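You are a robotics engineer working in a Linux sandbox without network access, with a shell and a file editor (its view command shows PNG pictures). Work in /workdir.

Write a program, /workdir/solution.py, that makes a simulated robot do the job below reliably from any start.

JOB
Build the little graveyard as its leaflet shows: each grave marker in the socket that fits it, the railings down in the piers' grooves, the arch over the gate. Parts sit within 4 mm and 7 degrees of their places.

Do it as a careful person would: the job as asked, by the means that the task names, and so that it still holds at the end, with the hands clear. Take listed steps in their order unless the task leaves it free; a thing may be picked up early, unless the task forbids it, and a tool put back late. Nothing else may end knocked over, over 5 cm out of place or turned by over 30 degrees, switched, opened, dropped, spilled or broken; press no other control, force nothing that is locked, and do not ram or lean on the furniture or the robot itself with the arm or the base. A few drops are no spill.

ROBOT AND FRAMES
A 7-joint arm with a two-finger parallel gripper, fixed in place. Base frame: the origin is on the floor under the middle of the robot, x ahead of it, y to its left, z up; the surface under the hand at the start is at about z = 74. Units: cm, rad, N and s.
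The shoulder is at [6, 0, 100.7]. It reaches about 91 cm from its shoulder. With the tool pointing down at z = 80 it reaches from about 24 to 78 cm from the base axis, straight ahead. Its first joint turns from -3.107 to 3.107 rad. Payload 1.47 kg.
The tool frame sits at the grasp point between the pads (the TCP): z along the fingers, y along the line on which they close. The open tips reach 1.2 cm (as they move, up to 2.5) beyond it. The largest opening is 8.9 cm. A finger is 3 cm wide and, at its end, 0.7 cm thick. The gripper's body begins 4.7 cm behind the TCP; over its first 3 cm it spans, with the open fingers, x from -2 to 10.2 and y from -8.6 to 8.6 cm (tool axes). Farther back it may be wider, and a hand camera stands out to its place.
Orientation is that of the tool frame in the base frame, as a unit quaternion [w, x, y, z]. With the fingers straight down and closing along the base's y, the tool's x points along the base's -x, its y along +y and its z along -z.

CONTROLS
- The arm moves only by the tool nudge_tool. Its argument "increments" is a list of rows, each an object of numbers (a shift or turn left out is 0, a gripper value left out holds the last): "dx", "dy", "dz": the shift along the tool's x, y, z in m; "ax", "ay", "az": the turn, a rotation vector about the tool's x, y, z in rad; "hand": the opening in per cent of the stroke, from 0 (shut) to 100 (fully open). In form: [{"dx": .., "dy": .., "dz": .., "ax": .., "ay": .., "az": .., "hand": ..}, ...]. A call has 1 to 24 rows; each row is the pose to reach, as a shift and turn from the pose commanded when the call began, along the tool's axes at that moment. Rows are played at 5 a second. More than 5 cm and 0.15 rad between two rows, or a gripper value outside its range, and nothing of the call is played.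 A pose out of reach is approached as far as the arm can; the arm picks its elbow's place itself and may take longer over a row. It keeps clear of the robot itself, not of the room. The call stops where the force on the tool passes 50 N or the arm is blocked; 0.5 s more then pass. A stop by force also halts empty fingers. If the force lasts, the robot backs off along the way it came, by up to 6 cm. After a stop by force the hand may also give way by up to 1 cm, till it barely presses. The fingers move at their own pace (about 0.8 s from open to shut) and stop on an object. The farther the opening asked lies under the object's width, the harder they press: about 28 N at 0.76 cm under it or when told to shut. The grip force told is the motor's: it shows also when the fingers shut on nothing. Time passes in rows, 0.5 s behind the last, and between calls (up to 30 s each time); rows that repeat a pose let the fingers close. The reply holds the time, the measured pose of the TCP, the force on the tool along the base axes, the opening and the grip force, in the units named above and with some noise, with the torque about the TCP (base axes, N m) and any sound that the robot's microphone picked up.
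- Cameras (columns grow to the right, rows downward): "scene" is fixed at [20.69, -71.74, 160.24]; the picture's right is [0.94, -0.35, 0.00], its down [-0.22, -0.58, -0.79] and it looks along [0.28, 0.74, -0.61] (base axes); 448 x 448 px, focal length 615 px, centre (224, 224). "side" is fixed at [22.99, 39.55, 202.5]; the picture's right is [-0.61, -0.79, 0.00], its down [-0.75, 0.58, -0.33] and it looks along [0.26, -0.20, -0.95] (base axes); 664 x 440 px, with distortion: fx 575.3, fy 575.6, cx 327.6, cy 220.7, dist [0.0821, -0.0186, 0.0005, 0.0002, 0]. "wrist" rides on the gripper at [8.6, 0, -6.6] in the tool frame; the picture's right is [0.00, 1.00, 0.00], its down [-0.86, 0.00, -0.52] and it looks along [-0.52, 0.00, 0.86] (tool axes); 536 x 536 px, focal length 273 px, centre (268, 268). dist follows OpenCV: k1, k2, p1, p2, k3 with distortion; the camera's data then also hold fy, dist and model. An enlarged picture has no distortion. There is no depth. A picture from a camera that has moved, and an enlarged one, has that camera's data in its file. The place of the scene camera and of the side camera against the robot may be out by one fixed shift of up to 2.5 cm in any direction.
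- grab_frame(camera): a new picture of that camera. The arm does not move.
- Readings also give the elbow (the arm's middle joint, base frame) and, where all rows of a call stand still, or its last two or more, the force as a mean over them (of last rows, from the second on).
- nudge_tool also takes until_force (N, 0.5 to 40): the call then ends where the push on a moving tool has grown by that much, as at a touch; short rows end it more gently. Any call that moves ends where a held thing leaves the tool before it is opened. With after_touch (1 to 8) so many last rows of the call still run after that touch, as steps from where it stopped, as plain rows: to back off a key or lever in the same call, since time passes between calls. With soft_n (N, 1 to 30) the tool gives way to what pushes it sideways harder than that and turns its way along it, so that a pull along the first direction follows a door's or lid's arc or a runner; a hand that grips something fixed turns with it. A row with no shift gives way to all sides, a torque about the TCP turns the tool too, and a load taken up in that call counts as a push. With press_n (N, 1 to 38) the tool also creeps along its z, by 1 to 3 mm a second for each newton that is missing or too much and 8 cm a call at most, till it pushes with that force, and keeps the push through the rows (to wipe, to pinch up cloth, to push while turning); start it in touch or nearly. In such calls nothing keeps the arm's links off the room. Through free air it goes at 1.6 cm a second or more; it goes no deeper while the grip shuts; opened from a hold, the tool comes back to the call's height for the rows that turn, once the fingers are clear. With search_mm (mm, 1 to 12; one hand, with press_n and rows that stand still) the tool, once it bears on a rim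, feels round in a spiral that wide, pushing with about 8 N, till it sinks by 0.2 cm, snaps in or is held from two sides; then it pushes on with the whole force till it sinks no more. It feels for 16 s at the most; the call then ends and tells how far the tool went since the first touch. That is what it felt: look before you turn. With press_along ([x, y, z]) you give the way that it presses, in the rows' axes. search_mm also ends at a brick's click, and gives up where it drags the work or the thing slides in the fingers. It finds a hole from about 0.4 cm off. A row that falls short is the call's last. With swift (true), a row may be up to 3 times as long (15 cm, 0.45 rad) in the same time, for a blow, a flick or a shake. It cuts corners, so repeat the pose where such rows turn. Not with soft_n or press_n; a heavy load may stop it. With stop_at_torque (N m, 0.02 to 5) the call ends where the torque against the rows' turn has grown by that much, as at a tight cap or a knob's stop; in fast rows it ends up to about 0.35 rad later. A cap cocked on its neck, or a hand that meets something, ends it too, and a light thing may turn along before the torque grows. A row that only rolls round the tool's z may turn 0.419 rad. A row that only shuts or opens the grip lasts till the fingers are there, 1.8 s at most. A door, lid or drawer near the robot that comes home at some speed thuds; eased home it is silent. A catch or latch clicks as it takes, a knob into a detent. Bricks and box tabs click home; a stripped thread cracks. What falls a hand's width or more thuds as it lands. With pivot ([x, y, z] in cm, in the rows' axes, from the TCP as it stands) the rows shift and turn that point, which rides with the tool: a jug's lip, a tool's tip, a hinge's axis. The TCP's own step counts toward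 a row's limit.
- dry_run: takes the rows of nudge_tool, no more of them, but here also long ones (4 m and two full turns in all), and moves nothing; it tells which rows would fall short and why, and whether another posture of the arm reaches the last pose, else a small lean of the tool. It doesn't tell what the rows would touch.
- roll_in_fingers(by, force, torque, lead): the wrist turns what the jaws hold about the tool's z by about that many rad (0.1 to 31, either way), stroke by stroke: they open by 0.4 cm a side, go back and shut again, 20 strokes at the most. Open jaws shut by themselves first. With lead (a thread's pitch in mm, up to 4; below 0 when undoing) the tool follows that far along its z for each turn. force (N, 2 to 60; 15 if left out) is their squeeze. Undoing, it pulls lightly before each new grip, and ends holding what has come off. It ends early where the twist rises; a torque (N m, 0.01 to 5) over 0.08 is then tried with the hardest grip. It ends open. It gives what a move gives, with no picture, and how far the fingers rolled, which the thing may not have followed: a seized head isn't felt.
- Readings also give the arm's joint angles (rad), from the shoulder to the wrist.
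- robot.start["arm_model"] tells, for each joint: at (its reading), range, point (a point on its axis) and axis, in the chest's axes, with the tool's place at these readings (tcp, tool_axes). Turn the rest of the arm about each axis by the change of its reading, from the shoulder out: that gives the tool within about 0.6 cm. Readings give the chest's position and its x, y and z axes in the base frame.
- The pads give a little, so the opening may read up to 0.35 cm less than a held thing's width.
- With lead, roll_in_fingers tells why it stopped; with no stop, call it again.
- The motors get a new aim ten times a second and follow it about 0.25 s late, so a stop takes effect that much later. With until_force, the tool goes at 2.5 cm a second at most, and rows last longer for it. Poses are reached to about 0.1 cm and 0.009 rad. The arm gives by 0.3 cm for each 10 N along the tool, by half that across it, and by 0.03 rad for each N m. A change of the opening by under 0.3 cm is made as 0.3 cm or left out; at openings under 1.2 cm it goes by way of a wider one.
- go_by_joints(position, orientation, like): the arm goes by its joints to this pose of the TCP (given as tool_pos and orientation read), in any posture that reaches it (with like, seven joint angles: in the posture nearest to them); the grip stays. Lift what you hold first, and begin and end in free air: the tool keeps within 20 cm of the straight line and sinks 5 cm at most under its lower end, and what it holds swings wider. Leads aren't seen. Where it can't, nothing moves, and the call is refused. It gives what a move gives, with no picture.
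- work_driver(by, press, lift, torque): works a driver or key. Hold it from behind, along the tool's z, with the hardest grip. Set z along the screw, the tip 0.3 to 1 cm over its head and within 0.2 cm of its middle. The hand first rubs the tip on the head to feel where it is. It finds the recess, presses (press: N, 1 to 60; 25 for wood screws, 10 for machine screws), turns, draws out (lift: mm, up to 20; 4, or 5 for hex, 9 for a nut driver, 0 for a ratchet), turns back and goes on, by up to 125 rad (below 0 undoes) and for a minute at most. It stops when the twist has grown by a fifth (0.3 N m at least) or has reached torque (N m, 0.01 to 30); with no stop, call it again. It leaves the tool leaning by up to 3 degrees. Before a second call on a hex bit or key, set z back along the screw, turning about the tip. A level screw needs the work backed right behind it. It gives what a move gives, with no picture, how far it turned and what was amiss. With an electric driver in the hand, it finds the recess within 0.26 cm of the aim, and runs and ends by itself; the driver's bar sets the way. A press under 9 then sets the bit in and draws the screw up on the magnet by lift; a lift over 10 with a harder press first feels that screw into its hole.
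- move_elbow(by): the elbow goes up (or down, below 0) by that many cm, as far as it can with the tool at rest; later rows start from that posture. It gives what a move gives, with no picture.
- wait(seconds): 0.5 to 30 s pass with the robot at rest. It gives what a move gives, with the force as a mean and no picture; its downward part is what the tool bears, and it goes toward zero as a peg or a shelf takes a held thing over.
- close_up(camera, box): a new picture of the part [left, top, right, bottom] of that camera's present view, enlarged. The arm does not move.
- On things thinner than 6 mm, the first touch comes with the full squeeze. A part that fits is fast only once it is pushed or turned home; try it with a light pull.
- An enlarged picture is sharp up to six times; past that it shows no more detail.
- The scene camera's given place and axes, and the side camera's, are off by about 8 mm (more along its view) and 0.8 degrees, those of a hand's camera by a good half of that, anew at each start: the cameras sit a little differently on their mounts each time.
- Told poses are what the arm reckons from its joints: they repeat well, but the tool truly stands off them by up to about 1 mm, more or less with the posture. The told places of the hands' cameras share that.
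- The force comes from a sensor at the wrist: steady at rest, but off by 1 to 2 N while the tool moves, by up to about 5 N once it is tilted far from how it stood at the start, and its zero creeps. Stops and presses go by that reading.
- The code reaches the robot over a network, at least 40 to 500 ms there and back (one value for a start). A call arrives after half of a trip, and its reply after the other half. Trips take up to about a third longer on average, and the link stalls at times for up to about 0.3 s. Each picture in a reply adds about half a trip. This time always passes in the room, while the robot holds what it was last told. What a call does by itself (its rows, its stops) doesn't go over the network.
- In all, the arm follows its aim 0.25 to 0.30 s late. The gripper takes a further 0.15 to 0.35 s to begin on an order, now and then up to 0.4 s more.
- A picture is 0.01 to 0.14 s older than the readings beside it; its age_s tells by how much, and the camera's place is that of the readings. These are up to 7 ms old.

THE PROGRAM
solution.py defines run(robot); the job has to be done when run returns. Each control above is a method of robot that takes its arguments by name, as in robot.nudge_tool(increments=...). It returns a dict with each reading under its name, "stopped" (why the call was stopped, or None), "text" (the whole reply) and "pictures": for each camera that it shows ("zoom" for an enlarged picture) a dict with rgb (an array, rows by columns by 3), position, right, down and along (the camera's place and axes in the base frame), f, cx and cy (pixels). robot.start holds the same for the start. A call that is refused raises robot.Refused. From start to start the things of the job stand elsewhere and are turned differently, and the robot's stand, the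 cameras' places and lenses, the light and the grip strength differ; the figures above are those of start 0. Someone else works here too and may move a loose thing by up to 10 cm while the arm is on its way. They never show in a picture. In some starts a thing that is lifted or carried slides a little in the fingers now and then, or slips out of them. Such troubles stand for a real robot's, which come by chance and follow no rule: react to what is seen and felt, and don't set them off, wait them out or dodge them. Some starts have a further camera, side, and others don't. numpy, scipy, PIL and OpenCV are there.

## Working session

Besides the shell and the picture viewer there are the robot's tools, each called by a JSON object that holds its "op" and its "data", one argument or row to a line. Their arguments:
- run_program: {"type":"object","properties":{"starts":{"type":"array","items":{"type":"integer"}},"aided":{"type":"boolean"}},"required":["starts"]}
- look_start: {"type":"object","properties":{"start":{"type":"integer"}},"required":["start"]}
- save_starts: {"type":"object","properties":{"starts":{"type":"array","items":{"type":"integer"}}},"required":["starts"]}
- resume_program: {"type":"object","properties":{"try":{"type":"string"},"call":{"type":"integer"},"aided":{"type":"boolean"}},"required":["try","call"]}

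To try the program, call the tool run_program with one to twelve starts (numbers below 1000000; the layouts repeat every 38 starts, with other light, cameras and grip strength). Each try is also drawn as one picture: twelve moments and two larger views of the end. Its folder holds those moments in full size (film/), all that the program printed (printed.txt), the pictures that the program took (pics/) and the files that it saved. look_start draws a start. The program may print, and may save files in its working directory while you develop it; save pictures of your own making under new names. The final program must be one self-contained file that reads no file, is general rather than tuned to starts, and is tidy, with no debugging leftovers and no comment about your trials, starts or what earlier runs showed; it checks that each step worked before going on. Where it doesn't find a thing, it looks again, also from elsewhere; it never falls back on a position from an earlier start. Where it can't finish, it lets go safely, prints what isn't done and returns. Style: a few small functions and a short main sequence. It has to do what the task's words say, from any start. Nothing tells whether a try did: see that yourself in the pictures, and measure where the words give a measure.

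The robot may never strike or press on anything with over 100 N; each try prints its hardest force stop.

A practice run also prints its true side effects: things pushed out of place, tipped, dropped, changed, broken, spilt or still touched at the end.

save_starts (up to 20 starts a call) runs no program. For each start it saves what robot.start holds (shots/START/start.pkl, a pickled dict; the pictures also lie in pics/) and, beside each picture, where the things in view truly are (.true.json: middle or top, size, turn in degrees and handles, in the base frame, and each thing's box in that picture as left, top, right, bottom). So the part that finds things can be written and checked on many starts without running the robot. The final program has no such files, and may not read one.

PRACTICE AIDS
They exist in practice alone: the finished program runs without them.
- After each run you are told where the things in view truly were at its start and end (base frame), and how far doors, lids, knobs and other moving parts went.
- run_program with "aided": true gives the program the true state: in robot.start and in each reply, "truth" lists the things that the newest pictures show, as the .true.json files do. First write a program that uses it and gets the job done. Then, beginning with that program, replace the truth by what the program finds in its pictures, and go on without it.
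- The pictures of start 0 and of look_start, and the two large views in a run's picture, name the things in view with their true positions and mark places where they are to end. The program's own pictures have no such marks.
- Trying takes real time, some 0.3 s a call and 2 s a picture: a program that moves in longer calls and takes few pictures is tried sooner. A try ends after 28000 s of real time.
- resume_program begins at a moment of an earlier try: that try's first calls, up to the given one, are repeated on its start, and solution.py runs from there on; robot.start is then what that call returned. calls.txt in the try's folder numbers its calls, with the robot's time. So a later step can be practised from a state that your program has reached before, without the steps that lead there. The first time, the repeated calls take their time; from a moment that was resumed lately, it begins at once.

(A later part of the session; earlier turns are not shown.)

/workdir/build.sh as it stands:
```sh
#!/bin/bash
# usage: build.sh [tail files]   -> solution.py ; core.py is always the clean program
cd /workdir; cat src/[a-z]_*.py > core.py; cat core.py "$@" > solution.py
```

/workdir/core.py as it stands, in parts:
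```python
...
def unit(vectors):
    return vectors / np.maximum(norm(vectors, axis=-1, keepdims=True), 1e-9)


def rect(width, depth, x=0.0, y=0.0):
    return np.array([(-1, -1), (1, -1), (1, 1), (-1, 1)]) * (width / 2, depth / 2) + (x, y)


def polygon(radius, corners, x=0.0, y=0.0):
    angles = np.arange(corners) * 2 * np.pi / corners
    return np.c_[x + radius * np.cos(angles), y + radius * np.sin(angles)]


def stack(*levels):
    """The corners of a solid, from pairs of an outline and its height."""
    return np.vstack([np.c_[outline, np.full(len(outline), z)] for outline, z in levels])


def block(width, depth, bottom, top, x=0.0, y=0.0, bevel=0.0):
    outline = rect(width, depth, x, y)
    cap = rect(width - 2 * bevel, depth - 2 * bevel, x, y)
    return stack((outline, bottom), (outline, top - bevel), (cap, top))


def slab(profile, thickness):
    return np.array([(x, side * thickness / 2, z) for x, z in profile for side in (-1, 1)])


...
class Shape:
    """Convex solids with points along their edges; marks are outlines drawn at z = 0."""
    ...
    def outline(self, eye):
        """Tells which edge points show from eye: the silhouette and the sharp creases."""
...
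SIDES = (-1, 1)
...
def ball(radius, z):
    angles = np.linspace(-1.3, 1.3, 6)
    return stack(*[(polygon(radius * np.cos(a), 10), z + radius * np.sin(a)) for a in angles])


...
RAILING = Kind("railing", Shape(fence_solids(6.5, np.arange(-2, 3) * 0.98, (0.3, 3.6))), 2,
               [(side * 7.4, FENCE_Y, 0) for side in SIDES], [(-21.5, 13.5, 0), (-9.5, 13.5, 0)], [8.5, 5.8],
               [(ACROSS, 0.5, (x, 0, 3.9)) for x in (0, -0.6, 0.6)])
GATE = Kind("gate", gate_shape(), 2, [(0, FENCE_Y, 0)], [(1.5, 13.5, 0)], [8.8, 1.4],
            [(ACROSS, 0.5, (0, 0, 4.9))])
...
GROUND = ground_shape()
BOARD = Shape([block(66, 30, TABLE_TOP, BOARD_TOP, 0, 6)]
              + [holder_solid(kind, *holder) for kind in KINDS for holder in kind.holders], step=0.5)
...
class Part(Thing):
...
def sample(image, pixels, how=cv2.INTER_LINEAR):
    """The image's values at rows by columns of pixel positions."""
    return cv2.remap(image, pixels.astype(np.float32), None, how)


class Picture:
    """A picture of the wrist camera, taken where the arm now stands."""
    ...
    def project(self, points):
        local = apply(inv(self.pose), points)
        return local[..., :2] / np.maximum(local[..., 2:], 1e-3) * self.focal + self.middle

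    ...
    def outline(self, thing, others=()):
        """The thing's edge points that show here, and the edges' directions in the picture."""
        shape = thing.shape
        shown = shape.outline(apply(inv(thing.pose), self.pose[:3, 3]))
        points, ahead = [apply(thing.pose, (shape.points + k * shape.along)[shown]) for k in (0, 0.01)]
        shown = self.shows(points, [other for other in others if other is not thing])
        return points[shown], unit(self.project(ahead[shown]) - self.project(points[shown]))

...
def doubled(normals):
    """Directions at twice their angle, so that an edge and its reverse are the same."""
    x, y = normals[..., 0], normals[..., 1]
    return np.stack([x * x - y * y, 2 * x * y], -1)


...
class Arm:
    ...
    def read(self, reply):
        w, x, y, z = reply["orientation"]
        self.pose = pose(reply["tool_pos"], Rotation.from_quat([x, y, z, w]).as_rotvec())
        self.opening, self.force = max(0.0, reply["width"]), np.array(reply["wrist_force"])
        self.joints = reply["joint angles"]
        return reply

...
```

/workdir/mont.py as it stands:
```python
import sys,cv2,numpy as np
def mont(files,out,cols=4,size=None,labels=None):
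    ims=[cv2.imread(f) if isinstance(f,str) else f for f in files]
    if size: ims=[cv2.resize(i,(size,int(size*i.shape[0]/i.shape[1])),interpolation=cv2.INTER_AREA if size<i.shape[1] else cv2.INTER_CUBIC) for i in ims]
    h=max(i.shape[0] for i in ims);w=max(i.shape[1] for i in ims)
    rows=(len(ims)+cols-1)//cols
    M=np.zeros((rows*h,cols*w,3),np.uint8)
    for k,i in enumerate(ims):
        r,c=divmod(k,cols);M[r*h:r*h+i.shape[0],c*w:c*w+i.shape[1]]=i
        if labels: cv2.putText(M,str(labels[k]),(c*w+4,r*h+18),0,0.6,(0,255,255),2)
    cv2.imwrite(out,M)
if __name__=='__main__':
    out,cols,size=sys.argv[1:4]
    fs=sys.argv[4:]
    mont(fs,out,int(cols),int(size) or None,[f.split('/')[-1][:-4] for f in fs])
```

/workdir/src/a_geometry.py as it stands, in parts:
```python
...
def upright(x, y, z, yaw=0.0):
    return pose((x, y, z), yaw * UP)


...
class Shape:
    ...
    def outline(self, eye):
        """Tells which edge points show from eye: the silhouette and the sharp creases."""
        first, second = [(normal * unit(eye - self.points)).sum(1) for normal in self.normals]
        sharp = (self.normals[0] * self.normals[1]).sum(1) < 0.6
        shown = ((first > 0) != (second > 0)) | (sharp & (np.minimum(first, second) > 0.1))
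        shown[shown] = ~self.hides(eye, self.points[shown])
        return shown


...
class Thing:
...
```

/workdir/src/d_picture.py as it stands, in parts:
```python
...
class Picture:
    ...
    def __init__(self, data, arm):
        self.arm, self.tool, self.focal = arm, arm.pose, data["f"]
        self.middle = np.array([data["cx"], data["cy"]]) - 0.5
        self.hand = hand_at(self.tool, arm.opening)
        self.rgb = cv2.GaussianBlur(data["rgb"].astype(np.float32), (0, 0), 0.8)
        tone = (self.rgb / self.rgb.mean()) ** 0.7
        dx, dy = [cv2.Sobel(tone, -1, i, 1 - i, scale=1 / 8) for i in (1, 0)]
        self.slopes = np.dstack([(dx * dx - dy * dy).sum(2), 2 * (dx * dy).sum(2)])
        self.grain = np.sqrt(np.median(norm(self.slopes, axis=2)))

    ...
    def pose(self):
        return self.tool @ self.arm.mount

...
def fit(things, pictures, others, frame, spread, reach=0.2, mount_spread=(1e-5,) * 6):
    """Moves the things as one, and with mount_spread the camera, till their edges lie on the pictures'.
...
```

```bash
cd /workdir && cat > lg.py <<'E'
import pickle,cv2,numpy as np
import core
from core import *
np.set_printoptions(suppress=True,linewidth=170)
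class FArm:
    def __init__(s): s.mount=None
def load(run):
    L=pickle.load(open(f'/workdir/runs/{run}/log.pkl','rb'))
    return L
def pic(l,arm=None):
    if arm is None: arm=FArm(); arm.mount=l['mount']
    arm.pose,arm.opening=l['tool'],l['opening']
    d=dict(l['data']); d['rgb']=cv2.imdecode(d['rgb'],1)
    p=Picture(d,arm); p.raw=d['rgb']; return p
def view(p,things=(),others=(),gamma=1.,k=2,r=1.):
    im=(255*(p.raw[...,::-1]/255.)**gamma).astype(np.uint8)
    im=cv2.resize(im,None,fx=k,fy=k,interpolation=cv2.INTER_CUBIC)
    for t in things:
        pts,_=p.outline(t,others)
        for u,v in (p.project(pts)+.5)*k-.5: cv2.circle(im,(int(u*16),int(v*16)),int(16*r),(0,0,255),-1,cv2.LINE_AA,4)
    return im
E
cat > t3.py <<'E'
from lg import *
from mont import mont
ims=[];lab=[]
for run,ns in (('010_start2',(47,48,49,55,56,57)),('010_start1',(47,48,55,56,63,64))):
    L=load(run)
    for l in L:
        if l['n'] in ns:
            ims.append(view(pic(l),gamma=.45)[:,380:700]); lab.append(f"{run[-1]} {l['n']+1} {l['who'][0]}")
mont(ims,'v/a.png',6,None,lab)
E
python t3.py
```

```text
(no output)
```

View /workdir/v/a.png

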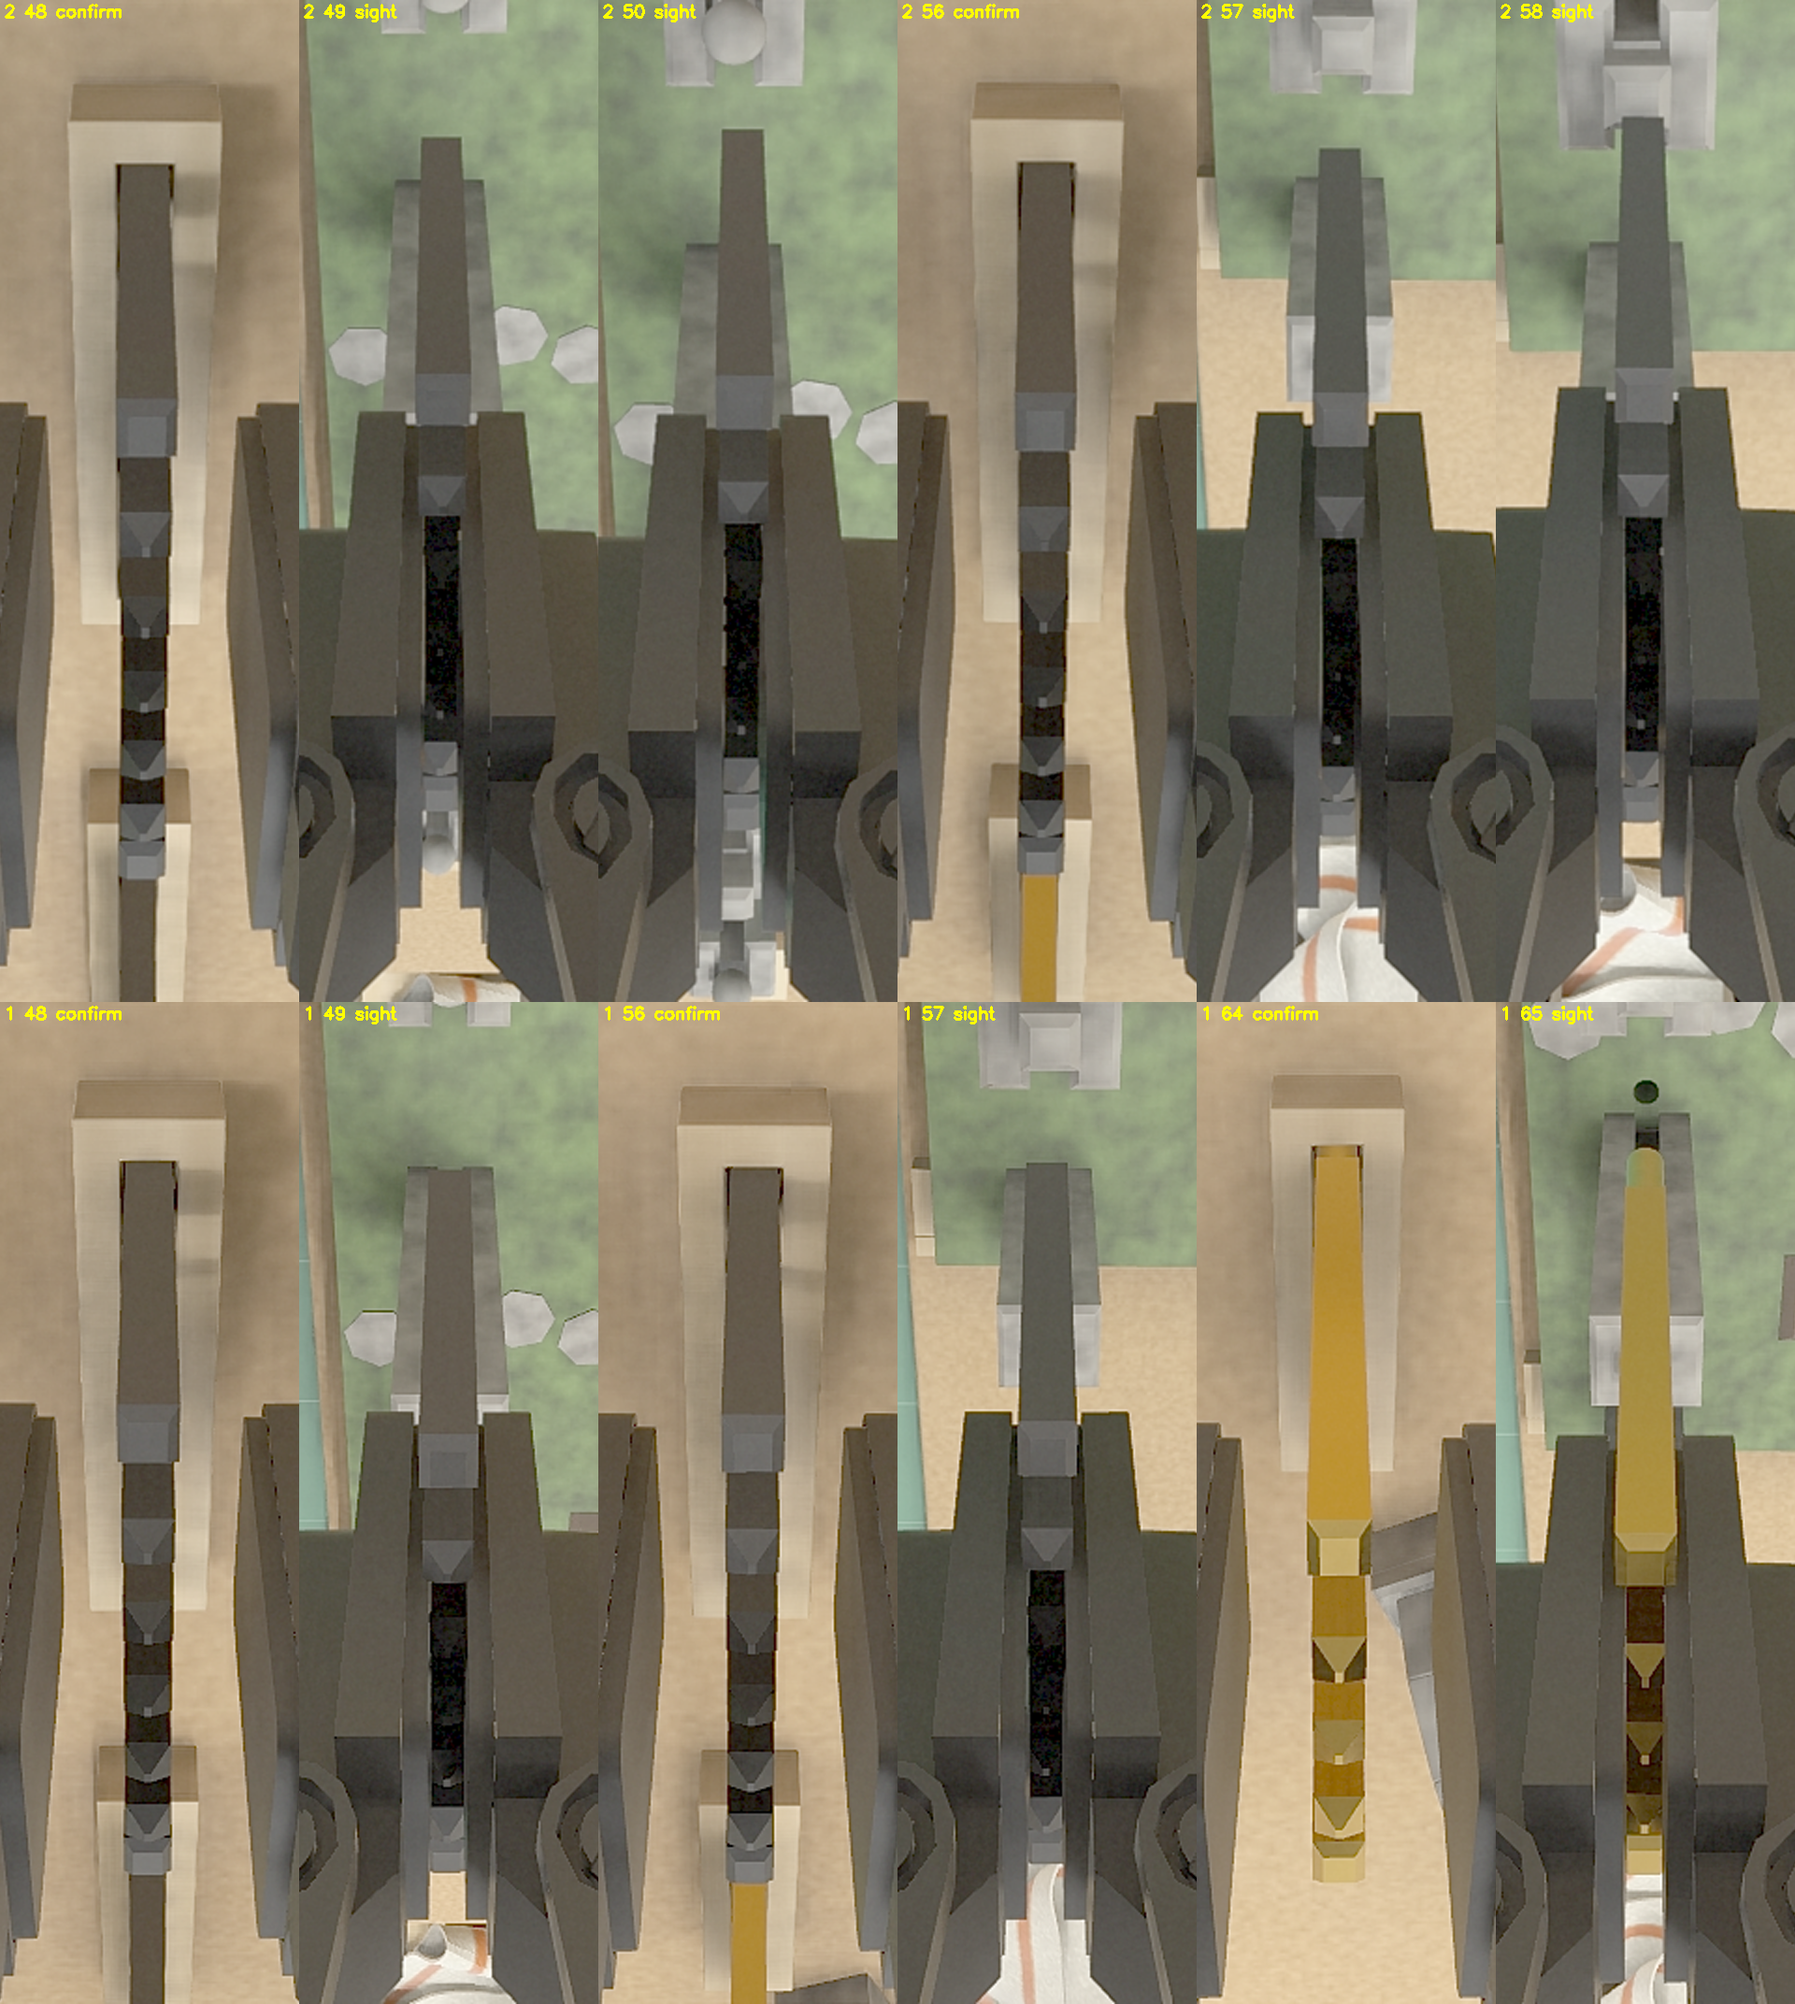

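```bash
cd /workdir && sed -i 's/\.sum(1) < 0.6$/.sum(1) < 0.8/' src/a_geometry.py && sed -i 's/tone = (self.rgb \/ self.rgb.mean()) \*\* 0.7/tone = (self.rgb + 8) ** 0.4/' src/d_picture.py && ./build.sh && cat > t4.py <<'E'
from lg import *
from mont import mont
L=pickle.load(open('runs/006_start0/log.pkl','rb'))
class R: start=pickle.load(open('shots/0/start.pkl','rb'))
arm=Arm(R); pics=[]
for l in L:
    arm.read(l['o']); p=Picture(l['pic'],arm); p.raw=l['pic']['rgb']; pics.append(p)
g=Thing(GROUND,upright(55.8,17,77.1,-np.pi/2))
for r in (.8,.2): print(fit([g],pics[:17],[],pose(g.centre),(1,1,.01,.001,.001,.05),r,mount_spread=(.5,.5,.5,.01,.01,.01)),g.pose[:3,3],arm.mount[:3,3])
if __name__=='__main__':
  ims=[]
  for k,q,vs in [(RAILING,[69.3,26.5,74.9,-90],[20,21,22]),(GATE,[69.3,15.5,74.9,-90],[23,24,25])]:
    p=Part(k.shape,upright(q[0],q[1],q[2]+k.foot,np.radians(q[3])),k); oth=[Thing(BOARD,g.pose)]
    s=fit([p],[pics[v] for v in vs],oth,pose(p.centre),(.3,.3,.001,.005,.005,.1),.15)
    print(s,p.pose[:3,3])
    ims+=[view(pics[v],[p],oth,.6,2,.8) for v in vs]
  cv2.imwrite('v/a.png',np.hstack(ims[:2])); cv2.imwrite('v/b.png',np.hstack(ims[3:5]))
E
python t4.py
```

```text
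0.9602662361738132 [55.79626711 17.02926109 77.11580424] [ 8.29645977 -0.00151737 -6.2294411 ]
0.9610631108301266 [55.79686889 17.02971253 77.12684734] [ 8.29706241 -0.0006268  -6.24064384]
0.662665664617496 [69.32713799 26.53211774 74.9000424 ]
0.7441428952569609 [69.31656181 15.50593768 76.29976441]
```

View /workdir/v/a.png

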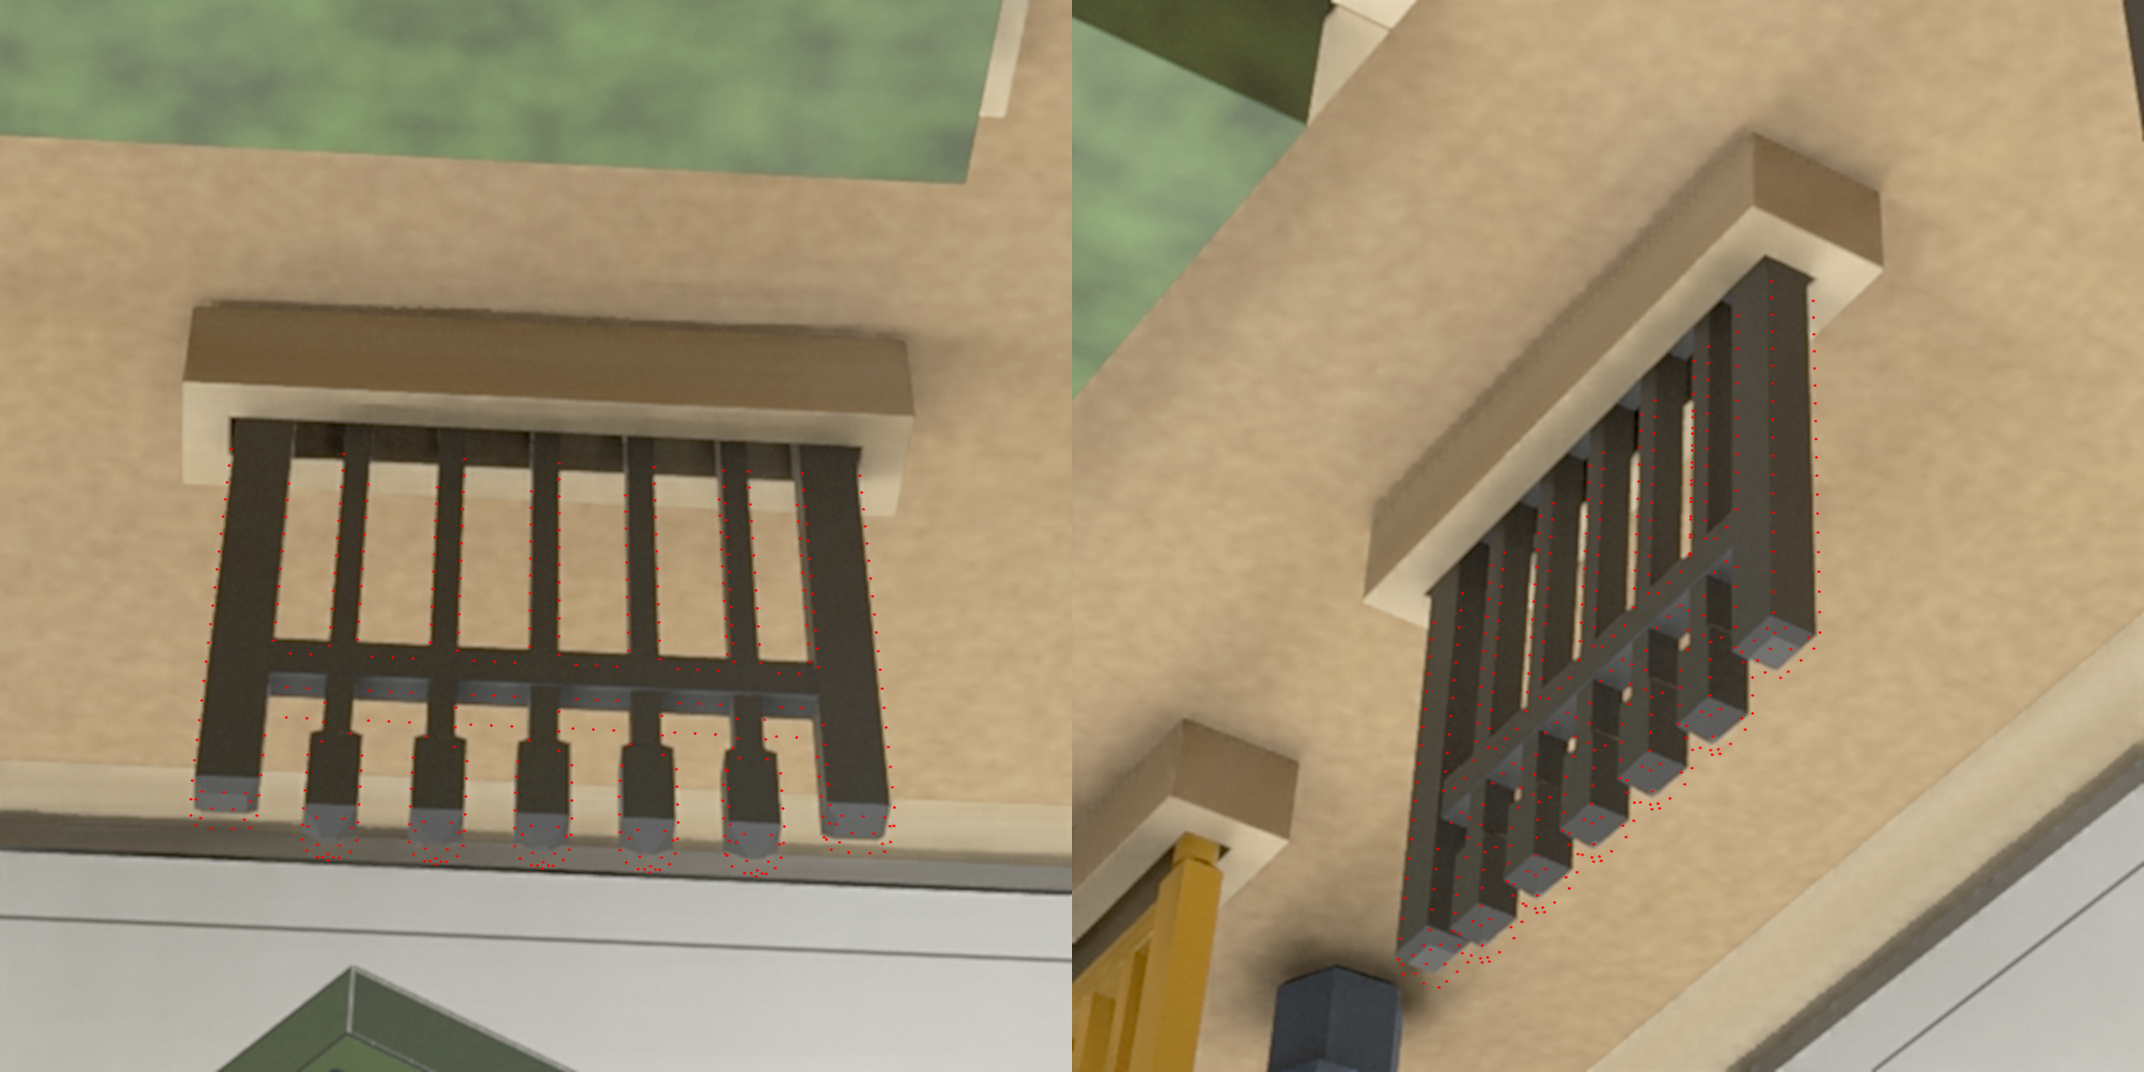

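View /workdir/v/b.png

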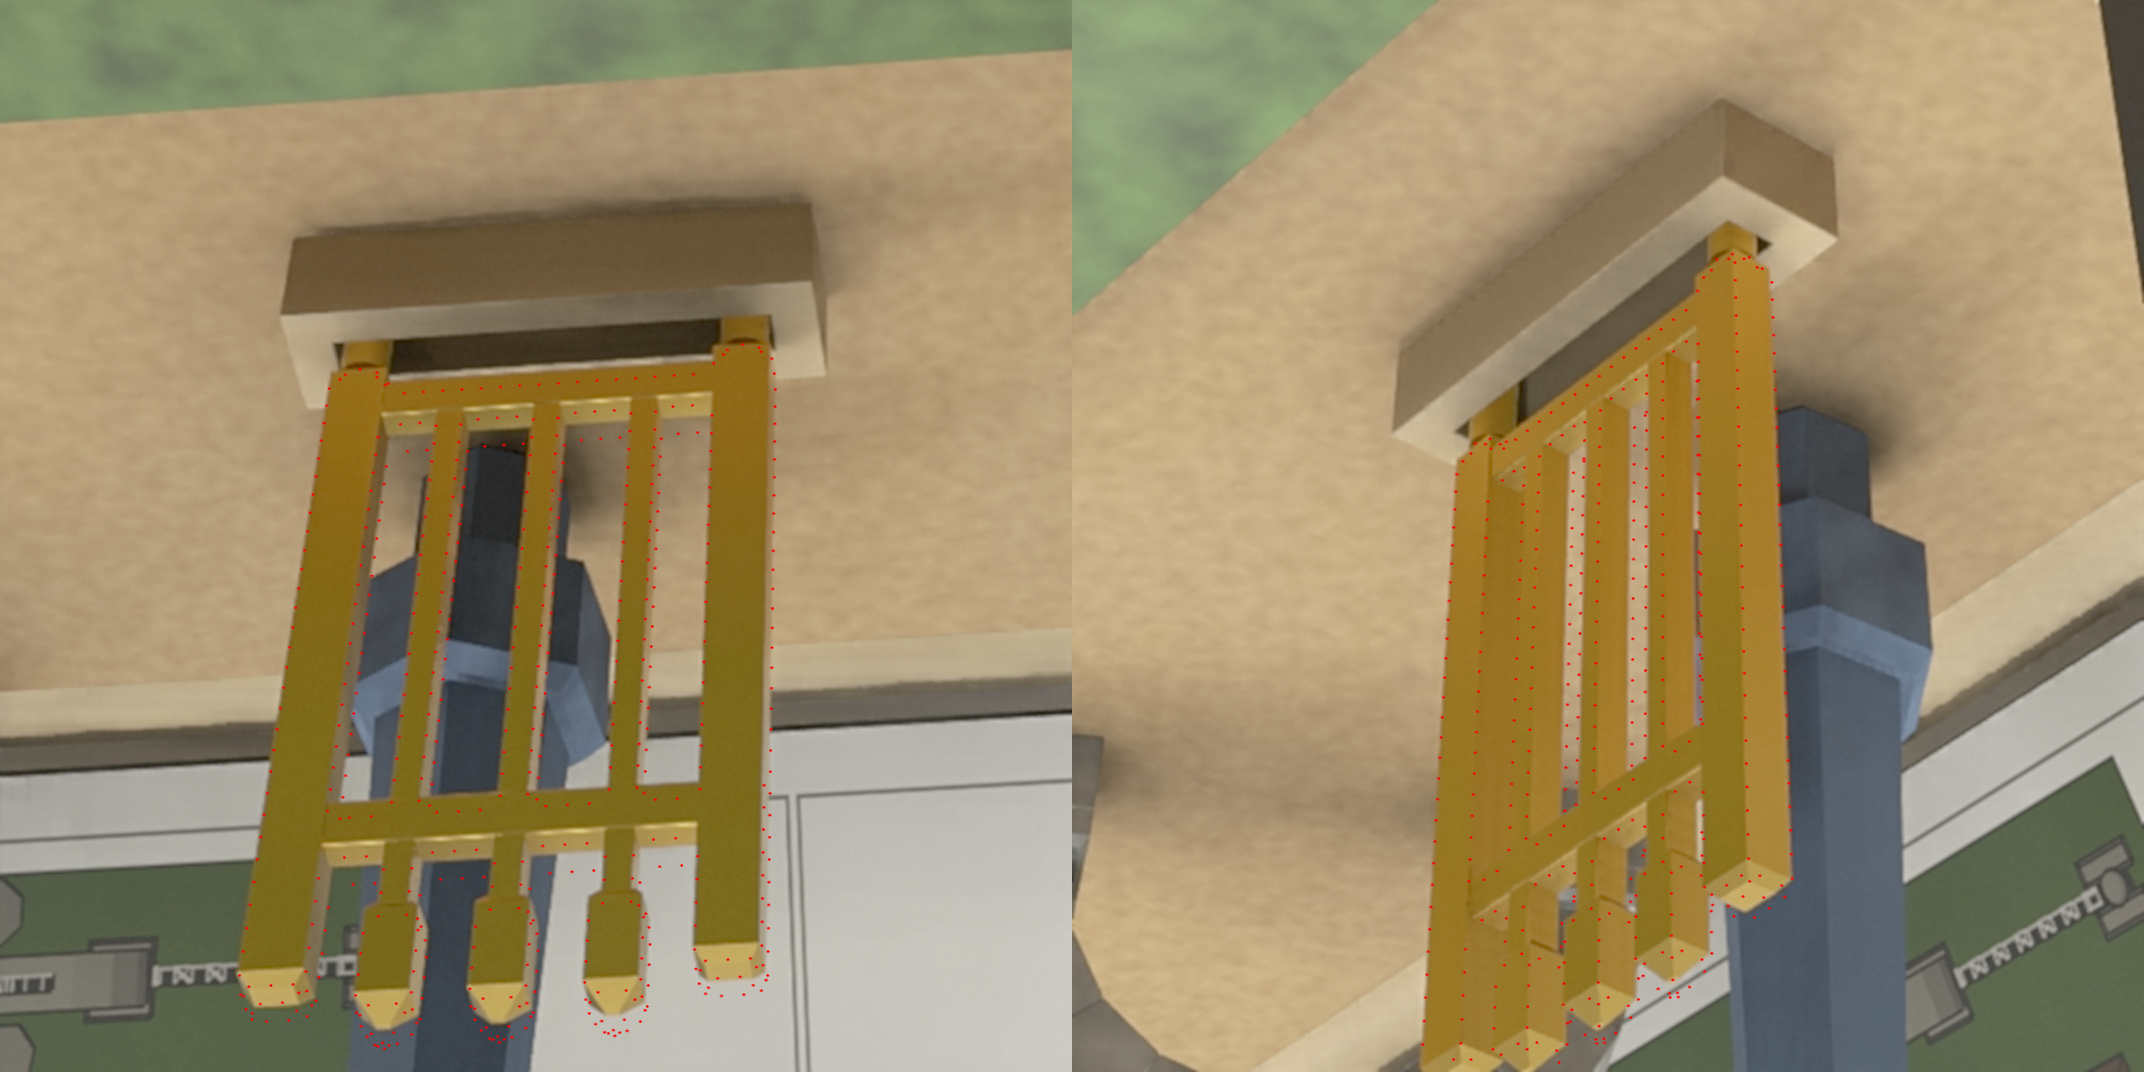

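```bash
cd /workdir && cat > t5.py <<'E'
from t4 import *
import sys
def fence(width,bars,P,foot=0):
    s=[block(P['pw'],P['pt'],P.get('sh',0),P['top'],side*(width/2-P['pw']/2),bevel=P['bev']) for side in SIDES]
    s+=[block(width-.6,P['rt'],z,z+P['rh']) for z in (P['low'],P['high'])]
    for x in bars*P['pitch']:
        h=rect(P['hw'],P['ht'],x)
        s+=[block(P['bw'],P['bt'],P['low']+.1,P['h0']+.05,x),stack((h,P['h0']),(h,P['h1']),(rect(P['tw'],P['tw'],x),P['h2']))]
    if foot: s+=[stack((polygon(P['pr'],12,side*2.05),0),(polygon(P['pr'],12,side*2.05),P['sh'])) for side in SIDES]
    return Shape(s,step=.08)
def edges(p):
    if not hasattr(p,'E'):
        e=p.slopes/(norm(p.slopes,axis=2,keepdims=True)+(5*p.grain)**2); p.E=cv2.GaussianBlur(e.astype(np.float32),(0,0),1.)
    return p.E
def score(shape,obs):
    t=0;n=0
    for p,T,oth in obs:
        pts,tan=p.outline(Thing(shape,T),oth)
        t-=(sample(edges(p),p.project(pts)[None])[0]*doubled(tan)).sum(); n+=len(pts)
    return t/n
for name,width,bars,q,vs,P in [('rail',6.5,np.arange(-2,3),(69.3,26.5),[20,21,22],dict(pw=.6,pt=.5,top=5.0,bev=.1,rt=.44,rh=.36,low=.3,high=3.45,pitch=.98,hw=.5,ht=.46,bw=.26,bt=.44,h0=4.35,h1=5.05,h2=5.28,tw=.1)),
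   ('gate',4.7,np.arange(-1,2),(69.3,15.5),[23,24,25],dict(pw=.6,pt=.5,top=7.4,bev=.1,rt=.44,rh=.36,low=1.5,high=5.85,pitch=1.025,hw=.5,ht=.46,bw=.26,bt=.44,h0=6.75,h1=7.45,h2=7.68,tw=.1,sh=1.4,pr=.24))]:
    T=upright(q[0],q[1]+.02,g.pose[2,3]-2.2,-np.pi/2); oth=[Thing(BOARD,g.pose)]
    for it in range(3):
        th=Thing(fence(width,bars,P,name=='gate'),T); sh=fit([th],[pics[v] for v in vs],oth,pose(th.centre),(.3,.3,.0001,.005,.005,.1),.08); T=th.pose
        obs=[(pics[v],T,oth) for v in vs]
        for k in P:
            if k=='pw' or (k=='low' and name=='rail'): continue
            d=np.linspace(-.1,.1,9)/(1+it)*(.3 if k in('pitch',) else .5 if k in ('tw','bev','pt','ht','rt','bt','bw','hw','pr') else 1)
            sc=[score(fence(width,bars,{**P,k:max(P[k]+x,.01)},name=='gate'),obs) for x in d]
            P[k]=round(max(.01,float(P[k]+d[np.argmax(sc)])),3)
        print(name,round(sh,2),round(max(sc),3),T[:3,3].round(2),P,flush=True)
    th=Thing(fence(width,bars,P,name=='gate'),T)
    cv2.imwrite(f'v/{"a" if name=="rail" else "b"}.png',np.hstack([view(pics[v],[th],oth,.6,2,.7) for v in vs[1:]]))
E
python t5.py
```

```text
0.9602662361738132 [55.79626711 17.02926109 77.11580424] [ 8.29645977 -0.00151737 -6.2294411 ]
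0.9610631108301266 [55.79686889 17.02971253 77.12684734] [ 8.29706241 -0.0006268  -6.24064384]
rail 0.8 0.523 [69.29 26.55 74.93] {'pw': 0.6, 'pt': 0.475, 'top': 4.95, 'bev': 0.088, 'rt': 0.465, 'rh': 0.285, 'low': 0.3, 'high': 3.45, 'pitch': 0.98, 'hw': 0.487, 'ht': 0.435, 'bw': 0.235, 'bt': 0.44, 'h0': 4.375, 'h1': 5.075, 'h2': 5.255, 'tw': 0.113}
rail 0.78 0.535 [69.3  26.54 74.93] {'pw': 0.6, 'pt': 0.494, 'top': 4.95, 'bev': 0.088, 'rt': 0.44, 'rh': 0.297, 'low': 0.3, 'high': 3.438, 'pitch': 0.976, 'hw': 0.481, 'ht': 0.435, 'bw': 0.241, 'bt': 0.427, 'h0': 4.375, 'h1': 5.075, 'h2': 5.205, 'tw': 0.119}
rail 0.81 0.551 [69.29 26.54 74.93] {'pw': 0.6, 'pt': 0.477, 'top': 4.95, 'bev': 0.084, 'rt': 0.423, 'rh': 0.305, 'low': 0.3, 'high': 3.43, 'pitch': 0.976, 'hw': 0.477, 'ht': 0.439, 'bw': 0.245, 'bt': 0.427, 'h0': 4.375, 'h1': 5.092, 'h2': 5.172, 'tw': 0.102}
gate 0.84 0.575 [69.3  15.52 74.93] {'pw': 0.6, 'pt': 0.512, 'top': 7.375, 'bev': 0.1, 'rt': 0.478, 'rh': 0.335, 'low': 1.45, 'high': 5.85, 'pitch': 1.025, 'hw': 0.5, 'ht': 0.435, 'bw': 0.247, 'bt': 0.44, 'h0': 6.75, 'h1': 7.5, 'h2': 7.705, 'tw': 0.113, 'sh': 1.325, 'pr': 0.265}
gate 0.87 0.581 [69.31 15.52 74.93] {'pw': 0.6, 'pt': 0.506, 'top': 7.388, 'bev': 0.106, 'rt': 0.472, 'rh': 0.335, 'low': 1.45, 'high': 5.85, 'pitch': 1.025, 'hw': 0.494, 'ht': 0.454, 'bw': 0.247, 'bt': 0.434, 'h0': 6.787, 'h1': 7.5, 'h2': 7.692, 'tw': 0.119, 'sh': 1.337, 'pr': 0.271}
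gate 0.87 0.587 [69.3  15.52 74.93] {'pw': 0.6, 'pt': 0.506, 'top': 7.388, 'bev': 0.102, 'rt': 0.468, 'rh': 0.318, 'low': 1.45, 'high': 5.85, 'pitch': 1.027, 'hw': 0.498, 'ht': 0.45, 'bw': 0.251, 'bt': 0.43, 'h0': 6.787, 'h1': 7.5, 'h2': 7.7, 'tw': 0.119, 'sh': 1.337, 'pr': 0.267}
```

View /workdir/v/b.png

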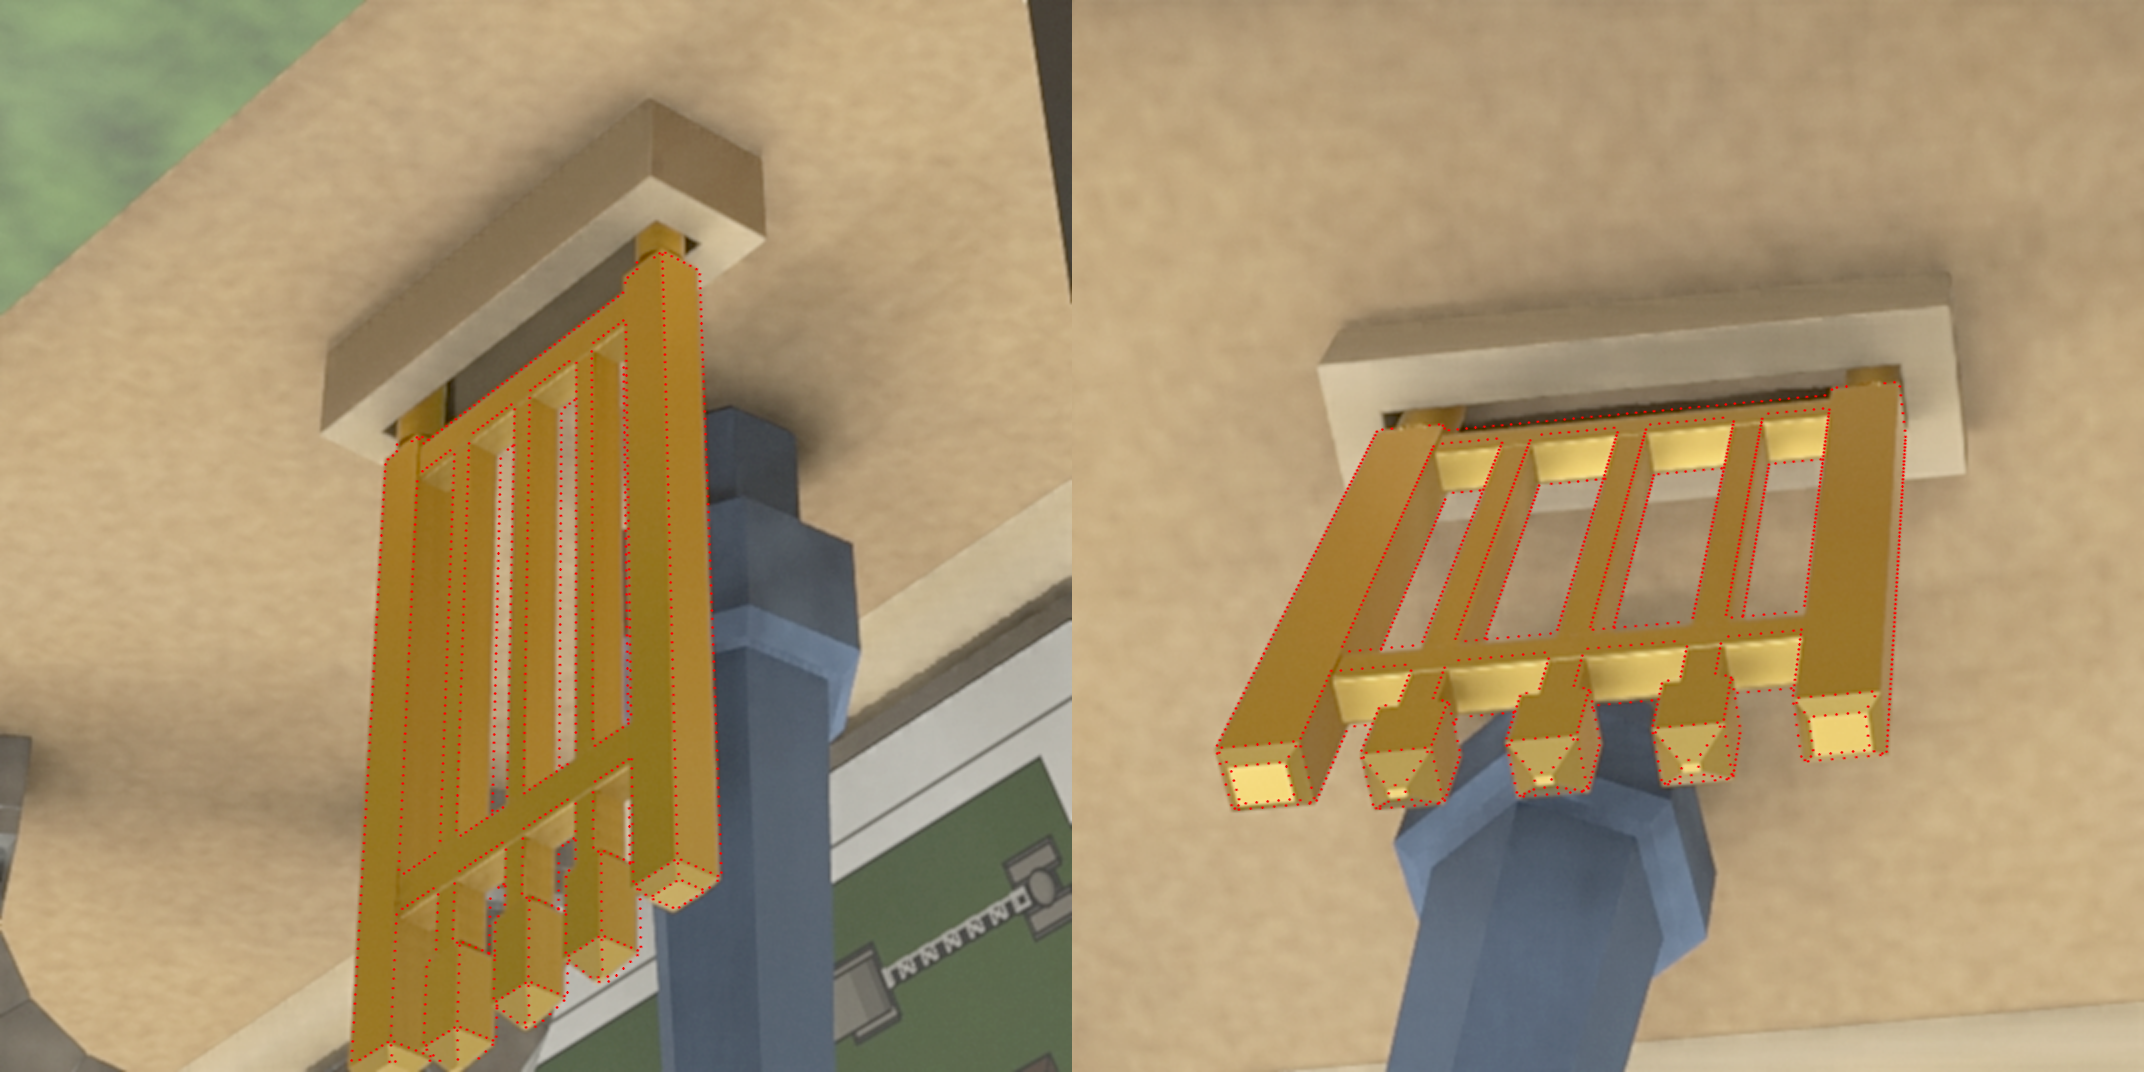

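```bash
cd /workdir && cat > t6.py <<'E'
from t4 import *
import sys
exec(open('t5.py').read().split("def edges")[1].split("for name,width")[0].join(["def edges",""]))
def pg(o,L,c):
    return stack((o-c*1.41*unit(o),-L),(o,c-L),(o,0))
def cross(P): return [pg(rect(P['pw'],P['pd']),1.6,P['pc']),block(P['bw'],P['bd'],0,P['bh'],bevel=P['bb']),block(P['sw'],P['sd'],.6,P['top'],bevel=P['sb']),block(P['aw'],P['ad'],P['a0'],P['a1'])]
def obel(P): return [pg(polygon(P['pr'],6),1.6,P['pc'])]+[stack(*[(polygon(r,6),z) for r,z in p]) for p in ([(P['r0'],0),(P['r0'],P['z1']),(P['r2'],P['z2'])],[(P['r3'],1.2),(P['r4'],P['z4']),(P['r5'],P['z5'])])]
def head(P): return [pg(rect(P['pw'],P['pd']),1.6,P['pc']),slab([(-P['r'],0),(P['r'],0),*polygon(P['r'],20,0,P['zc'])[:11]],P['t'])]
def pier(P,top):
    ch=[block(P['w'],(P['d']-P['g'])/2,0,P['h'],0,s*(P['d']+P['g'])/4,bevel=P['bev']) for s in SIDES]
    return [pg(rect(P['pw'],P['pw']),1.6,P['pc']),block(P['cw'],.8,0,P['ch']),top,*ch]
def tall(P): return pier(P,block(P['tw'],P['tw'],8.3,P['top'],bevel=P['tb']))
def short(P): return pier(P,ball(P['br'],P['bz']))
def arch(P):
    rings=[polygon(r,18)[:10]*(1,k/r)+(0,P['z0']) for r,k in ((P['ri'],P['hi']),(P['ro'],P['ho']))]
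    st=[slab(np.vstack([r[i:i+2] for r in rings]),P['t']) for i in range(9)]
    ft=[block(P['fw'],P['fw'],0,P['fh'],s*3.6,bevel=P['fb']) for s in SIDES]
    wing=np.array([(0,4.9),(P['x1'],P['y1']),(P['x2'],P['y2']),(P['x3'],P['y3']),(P['x4'],P['y4']),(P['x5'],P['y5']),(0,P['y6'])])
    return st+ft+[slab(wing*(s,1),P['wt']) for s in SIDES]
T0=dict(cross=(cross,[39.6,6.1,74+1.6,171],[38,39,40],dict(pw=1.5,pd=1.1,pc=.1,bw=2.2,bd=1.6,bh=.75,bb=.15,sw=1.2,sd=1.,top=6.6,sb=.02,aw=4.,ad=.9,a0=4.1,a1=5.1)),
 obel=(obel,[73.1,14.2,76.5,-176],[26,27,28],dict(pr=.9,pc=.1,r0=1.5,z1=1.13,r2=1.3,z2=1.3,r3=1.12,r4=.8,z4=7.05,r5=.05,z5=8.2)),
 head=(head,[70.4,-12.2,76.5,-37],[35,36,37],dict(pw=2.6,pd=.9,pc=.1,r=1.8,zc=3.4,t=1.2)),
 tall=(tall,[60.3,-1.5,76.5,-90],[32,33,34],dict(w=2.,d=2.,g=.58,h=8.5,bev=.12,cw=.9,ch=8.45,tw=.8,top=9.3,tb=.15,pw=1.2,pc=.1)),
 short=(short,[51.3,37.5,76.5,-90],[17,18,19],dict(w=2.,d=2.,g=.58,h=5.8,bev=.12,cw=.9,ch=5.75,br=.48,bz=6.2,pw=1.2,pc=.1)),
 arch=(arch,[73.1,4.4,74.9,-152],[29,30,31],dict(ri=2.8,hi=2.38,ro=4.4,ho=3.74,z0=1.3,t=1.4,fw=2.,fh=1.3,fb=.12,wt=.4,x1=.8,y1=5.05,x2=1.3,y2=5.3,x3=1.5,y3=5.75,x4=1.3,y4=6.25,x5=.8,y5=6.4,y6=5.7)))
for name in sys.argv[1:]:
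    f,q,vs,P=T0[name]; mk=lambda P:Shape(f(P),step=.1)
    T=upright(q[0],q[1]+.02,q[2]+.025,np.radians(q[3])); oth=[Thing(BOARD,g.pose)]
    for it in range(3):
        th=Thing(mk(P),T); sh=fit([th],[pics[v] for v in vs],oth,pose(th.centre),(.3,.3,.0001,.002,.002,.1),.1); T=th.pose
        obs=[(pics[v],T,oth) for v in vs]
        for k in P:
            d=np.array([0,-1,1,-2,2,-3,3,-4,4])*.025/(1+it)
            sc=[score(mk({**P,k:max(P[k]+x,.01)}),obs)-.002*abs(x) for x in d]
            P[k]=round(max(.01,float(P[k]+d[np.argmax(sc)])),2)
    print(name,round(sh,2),round(max(sc),3),T[:3,3].round(2),P,flush=True)
    th=Thing(mk(P),T)
    cv2.imwrite(f'v/m_{name}.png',np.hstack([view(pics[v],[th],oth,.7,1.3,.6) for v in vs]))
E
(python t6.py cross obel head tall > o1.txt & python t6.py short arch > o2.txt; wait); cat o1.txt o2.txt | grep -v '^0.9'; python mont.py v/a.png 1 0 v/m_cross.png v/m_obel.png v/m_arch.png; python mont.py v/b.png 1 0 v/m_head.png v/m_tall.png v/m_short.png
```

```text
cross 0.89 0.712 [39.55  6.11 75.63] {'pw': 1.48, 'pd': 1.08, 'pc': 0.09, 'bw': 2.22, 'bd': 1.55, 'bh': 0.78, 'bb': 0.2, 'sw': 1.15, 'sd': 0.96, 'top': 6.53, 'sb': 0.01, 'aw': 3.98, 'ad': 0.86, 'a0': 4.04, 'a1': 5.06}
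obel 0.83 0.518 [73.1  14.23 76.52] {'pr': 0.91, 'pc': 0.15, 'r0': 1.5, 'z1': 1.17, 'r2': 1.29, 'z2': 1.3, 'r3': 1.11, 'r4': 0.8, 'z4': 6.99, 'r5': 0.05, 'z5': 8.19}
head 0.94 0.61 [ 70.43 -12.14  76.52] {'pw': 2.59, 'pd': 0.89, 'pc': 0.11, 'r': 1.78, 'zc': 3.38, 't': 1.2}
tall 0.94 0.66 [60.29 -1.5  76.53] {'w': 2.01, 'd': 1.99, 'g': 0.57, 'h': 8.55, 'bev': 0.13, 'cw': 0.94, 'ch': 8.46, 'tw': 0.81, 'top': 9.33, 'tb': 0.14, 'pw': 1.29, 'pc': 0.05}
short 0.91 0.601 [51.29 37.52 76.53] {'w': 2.0, 'd': 2.0, 'g': 0.57, 'h': 5.81, 'bev': 0.12, 'cw': 1.02, 'ch': 5.78, 'br': 0.47, 'bz': 6.21, 'pw': 1.05, 'pc': 0.12}
arch 0.88 0.537 [73.12  4.41 74.93] {'ri': 2.82, 'hi': 2.41, 'ro': 4.39, 'ho': 3.73, 'z0': 1.3, 't': 1.39, 'fw': 1.99, 'fh': 1.31, 'fb': 0.1, 'wt': 0.36, 'x1': 0.66, 'y1': 5.04, 'x2': 1.35, 'y2': 5.33, 'x3': 1.57, 'y3': 5.79, 'x4': 1.28, 'y4': 6.29, 'x5': 0.78, 'y5': 6.38, 'y6': 5.54}
```

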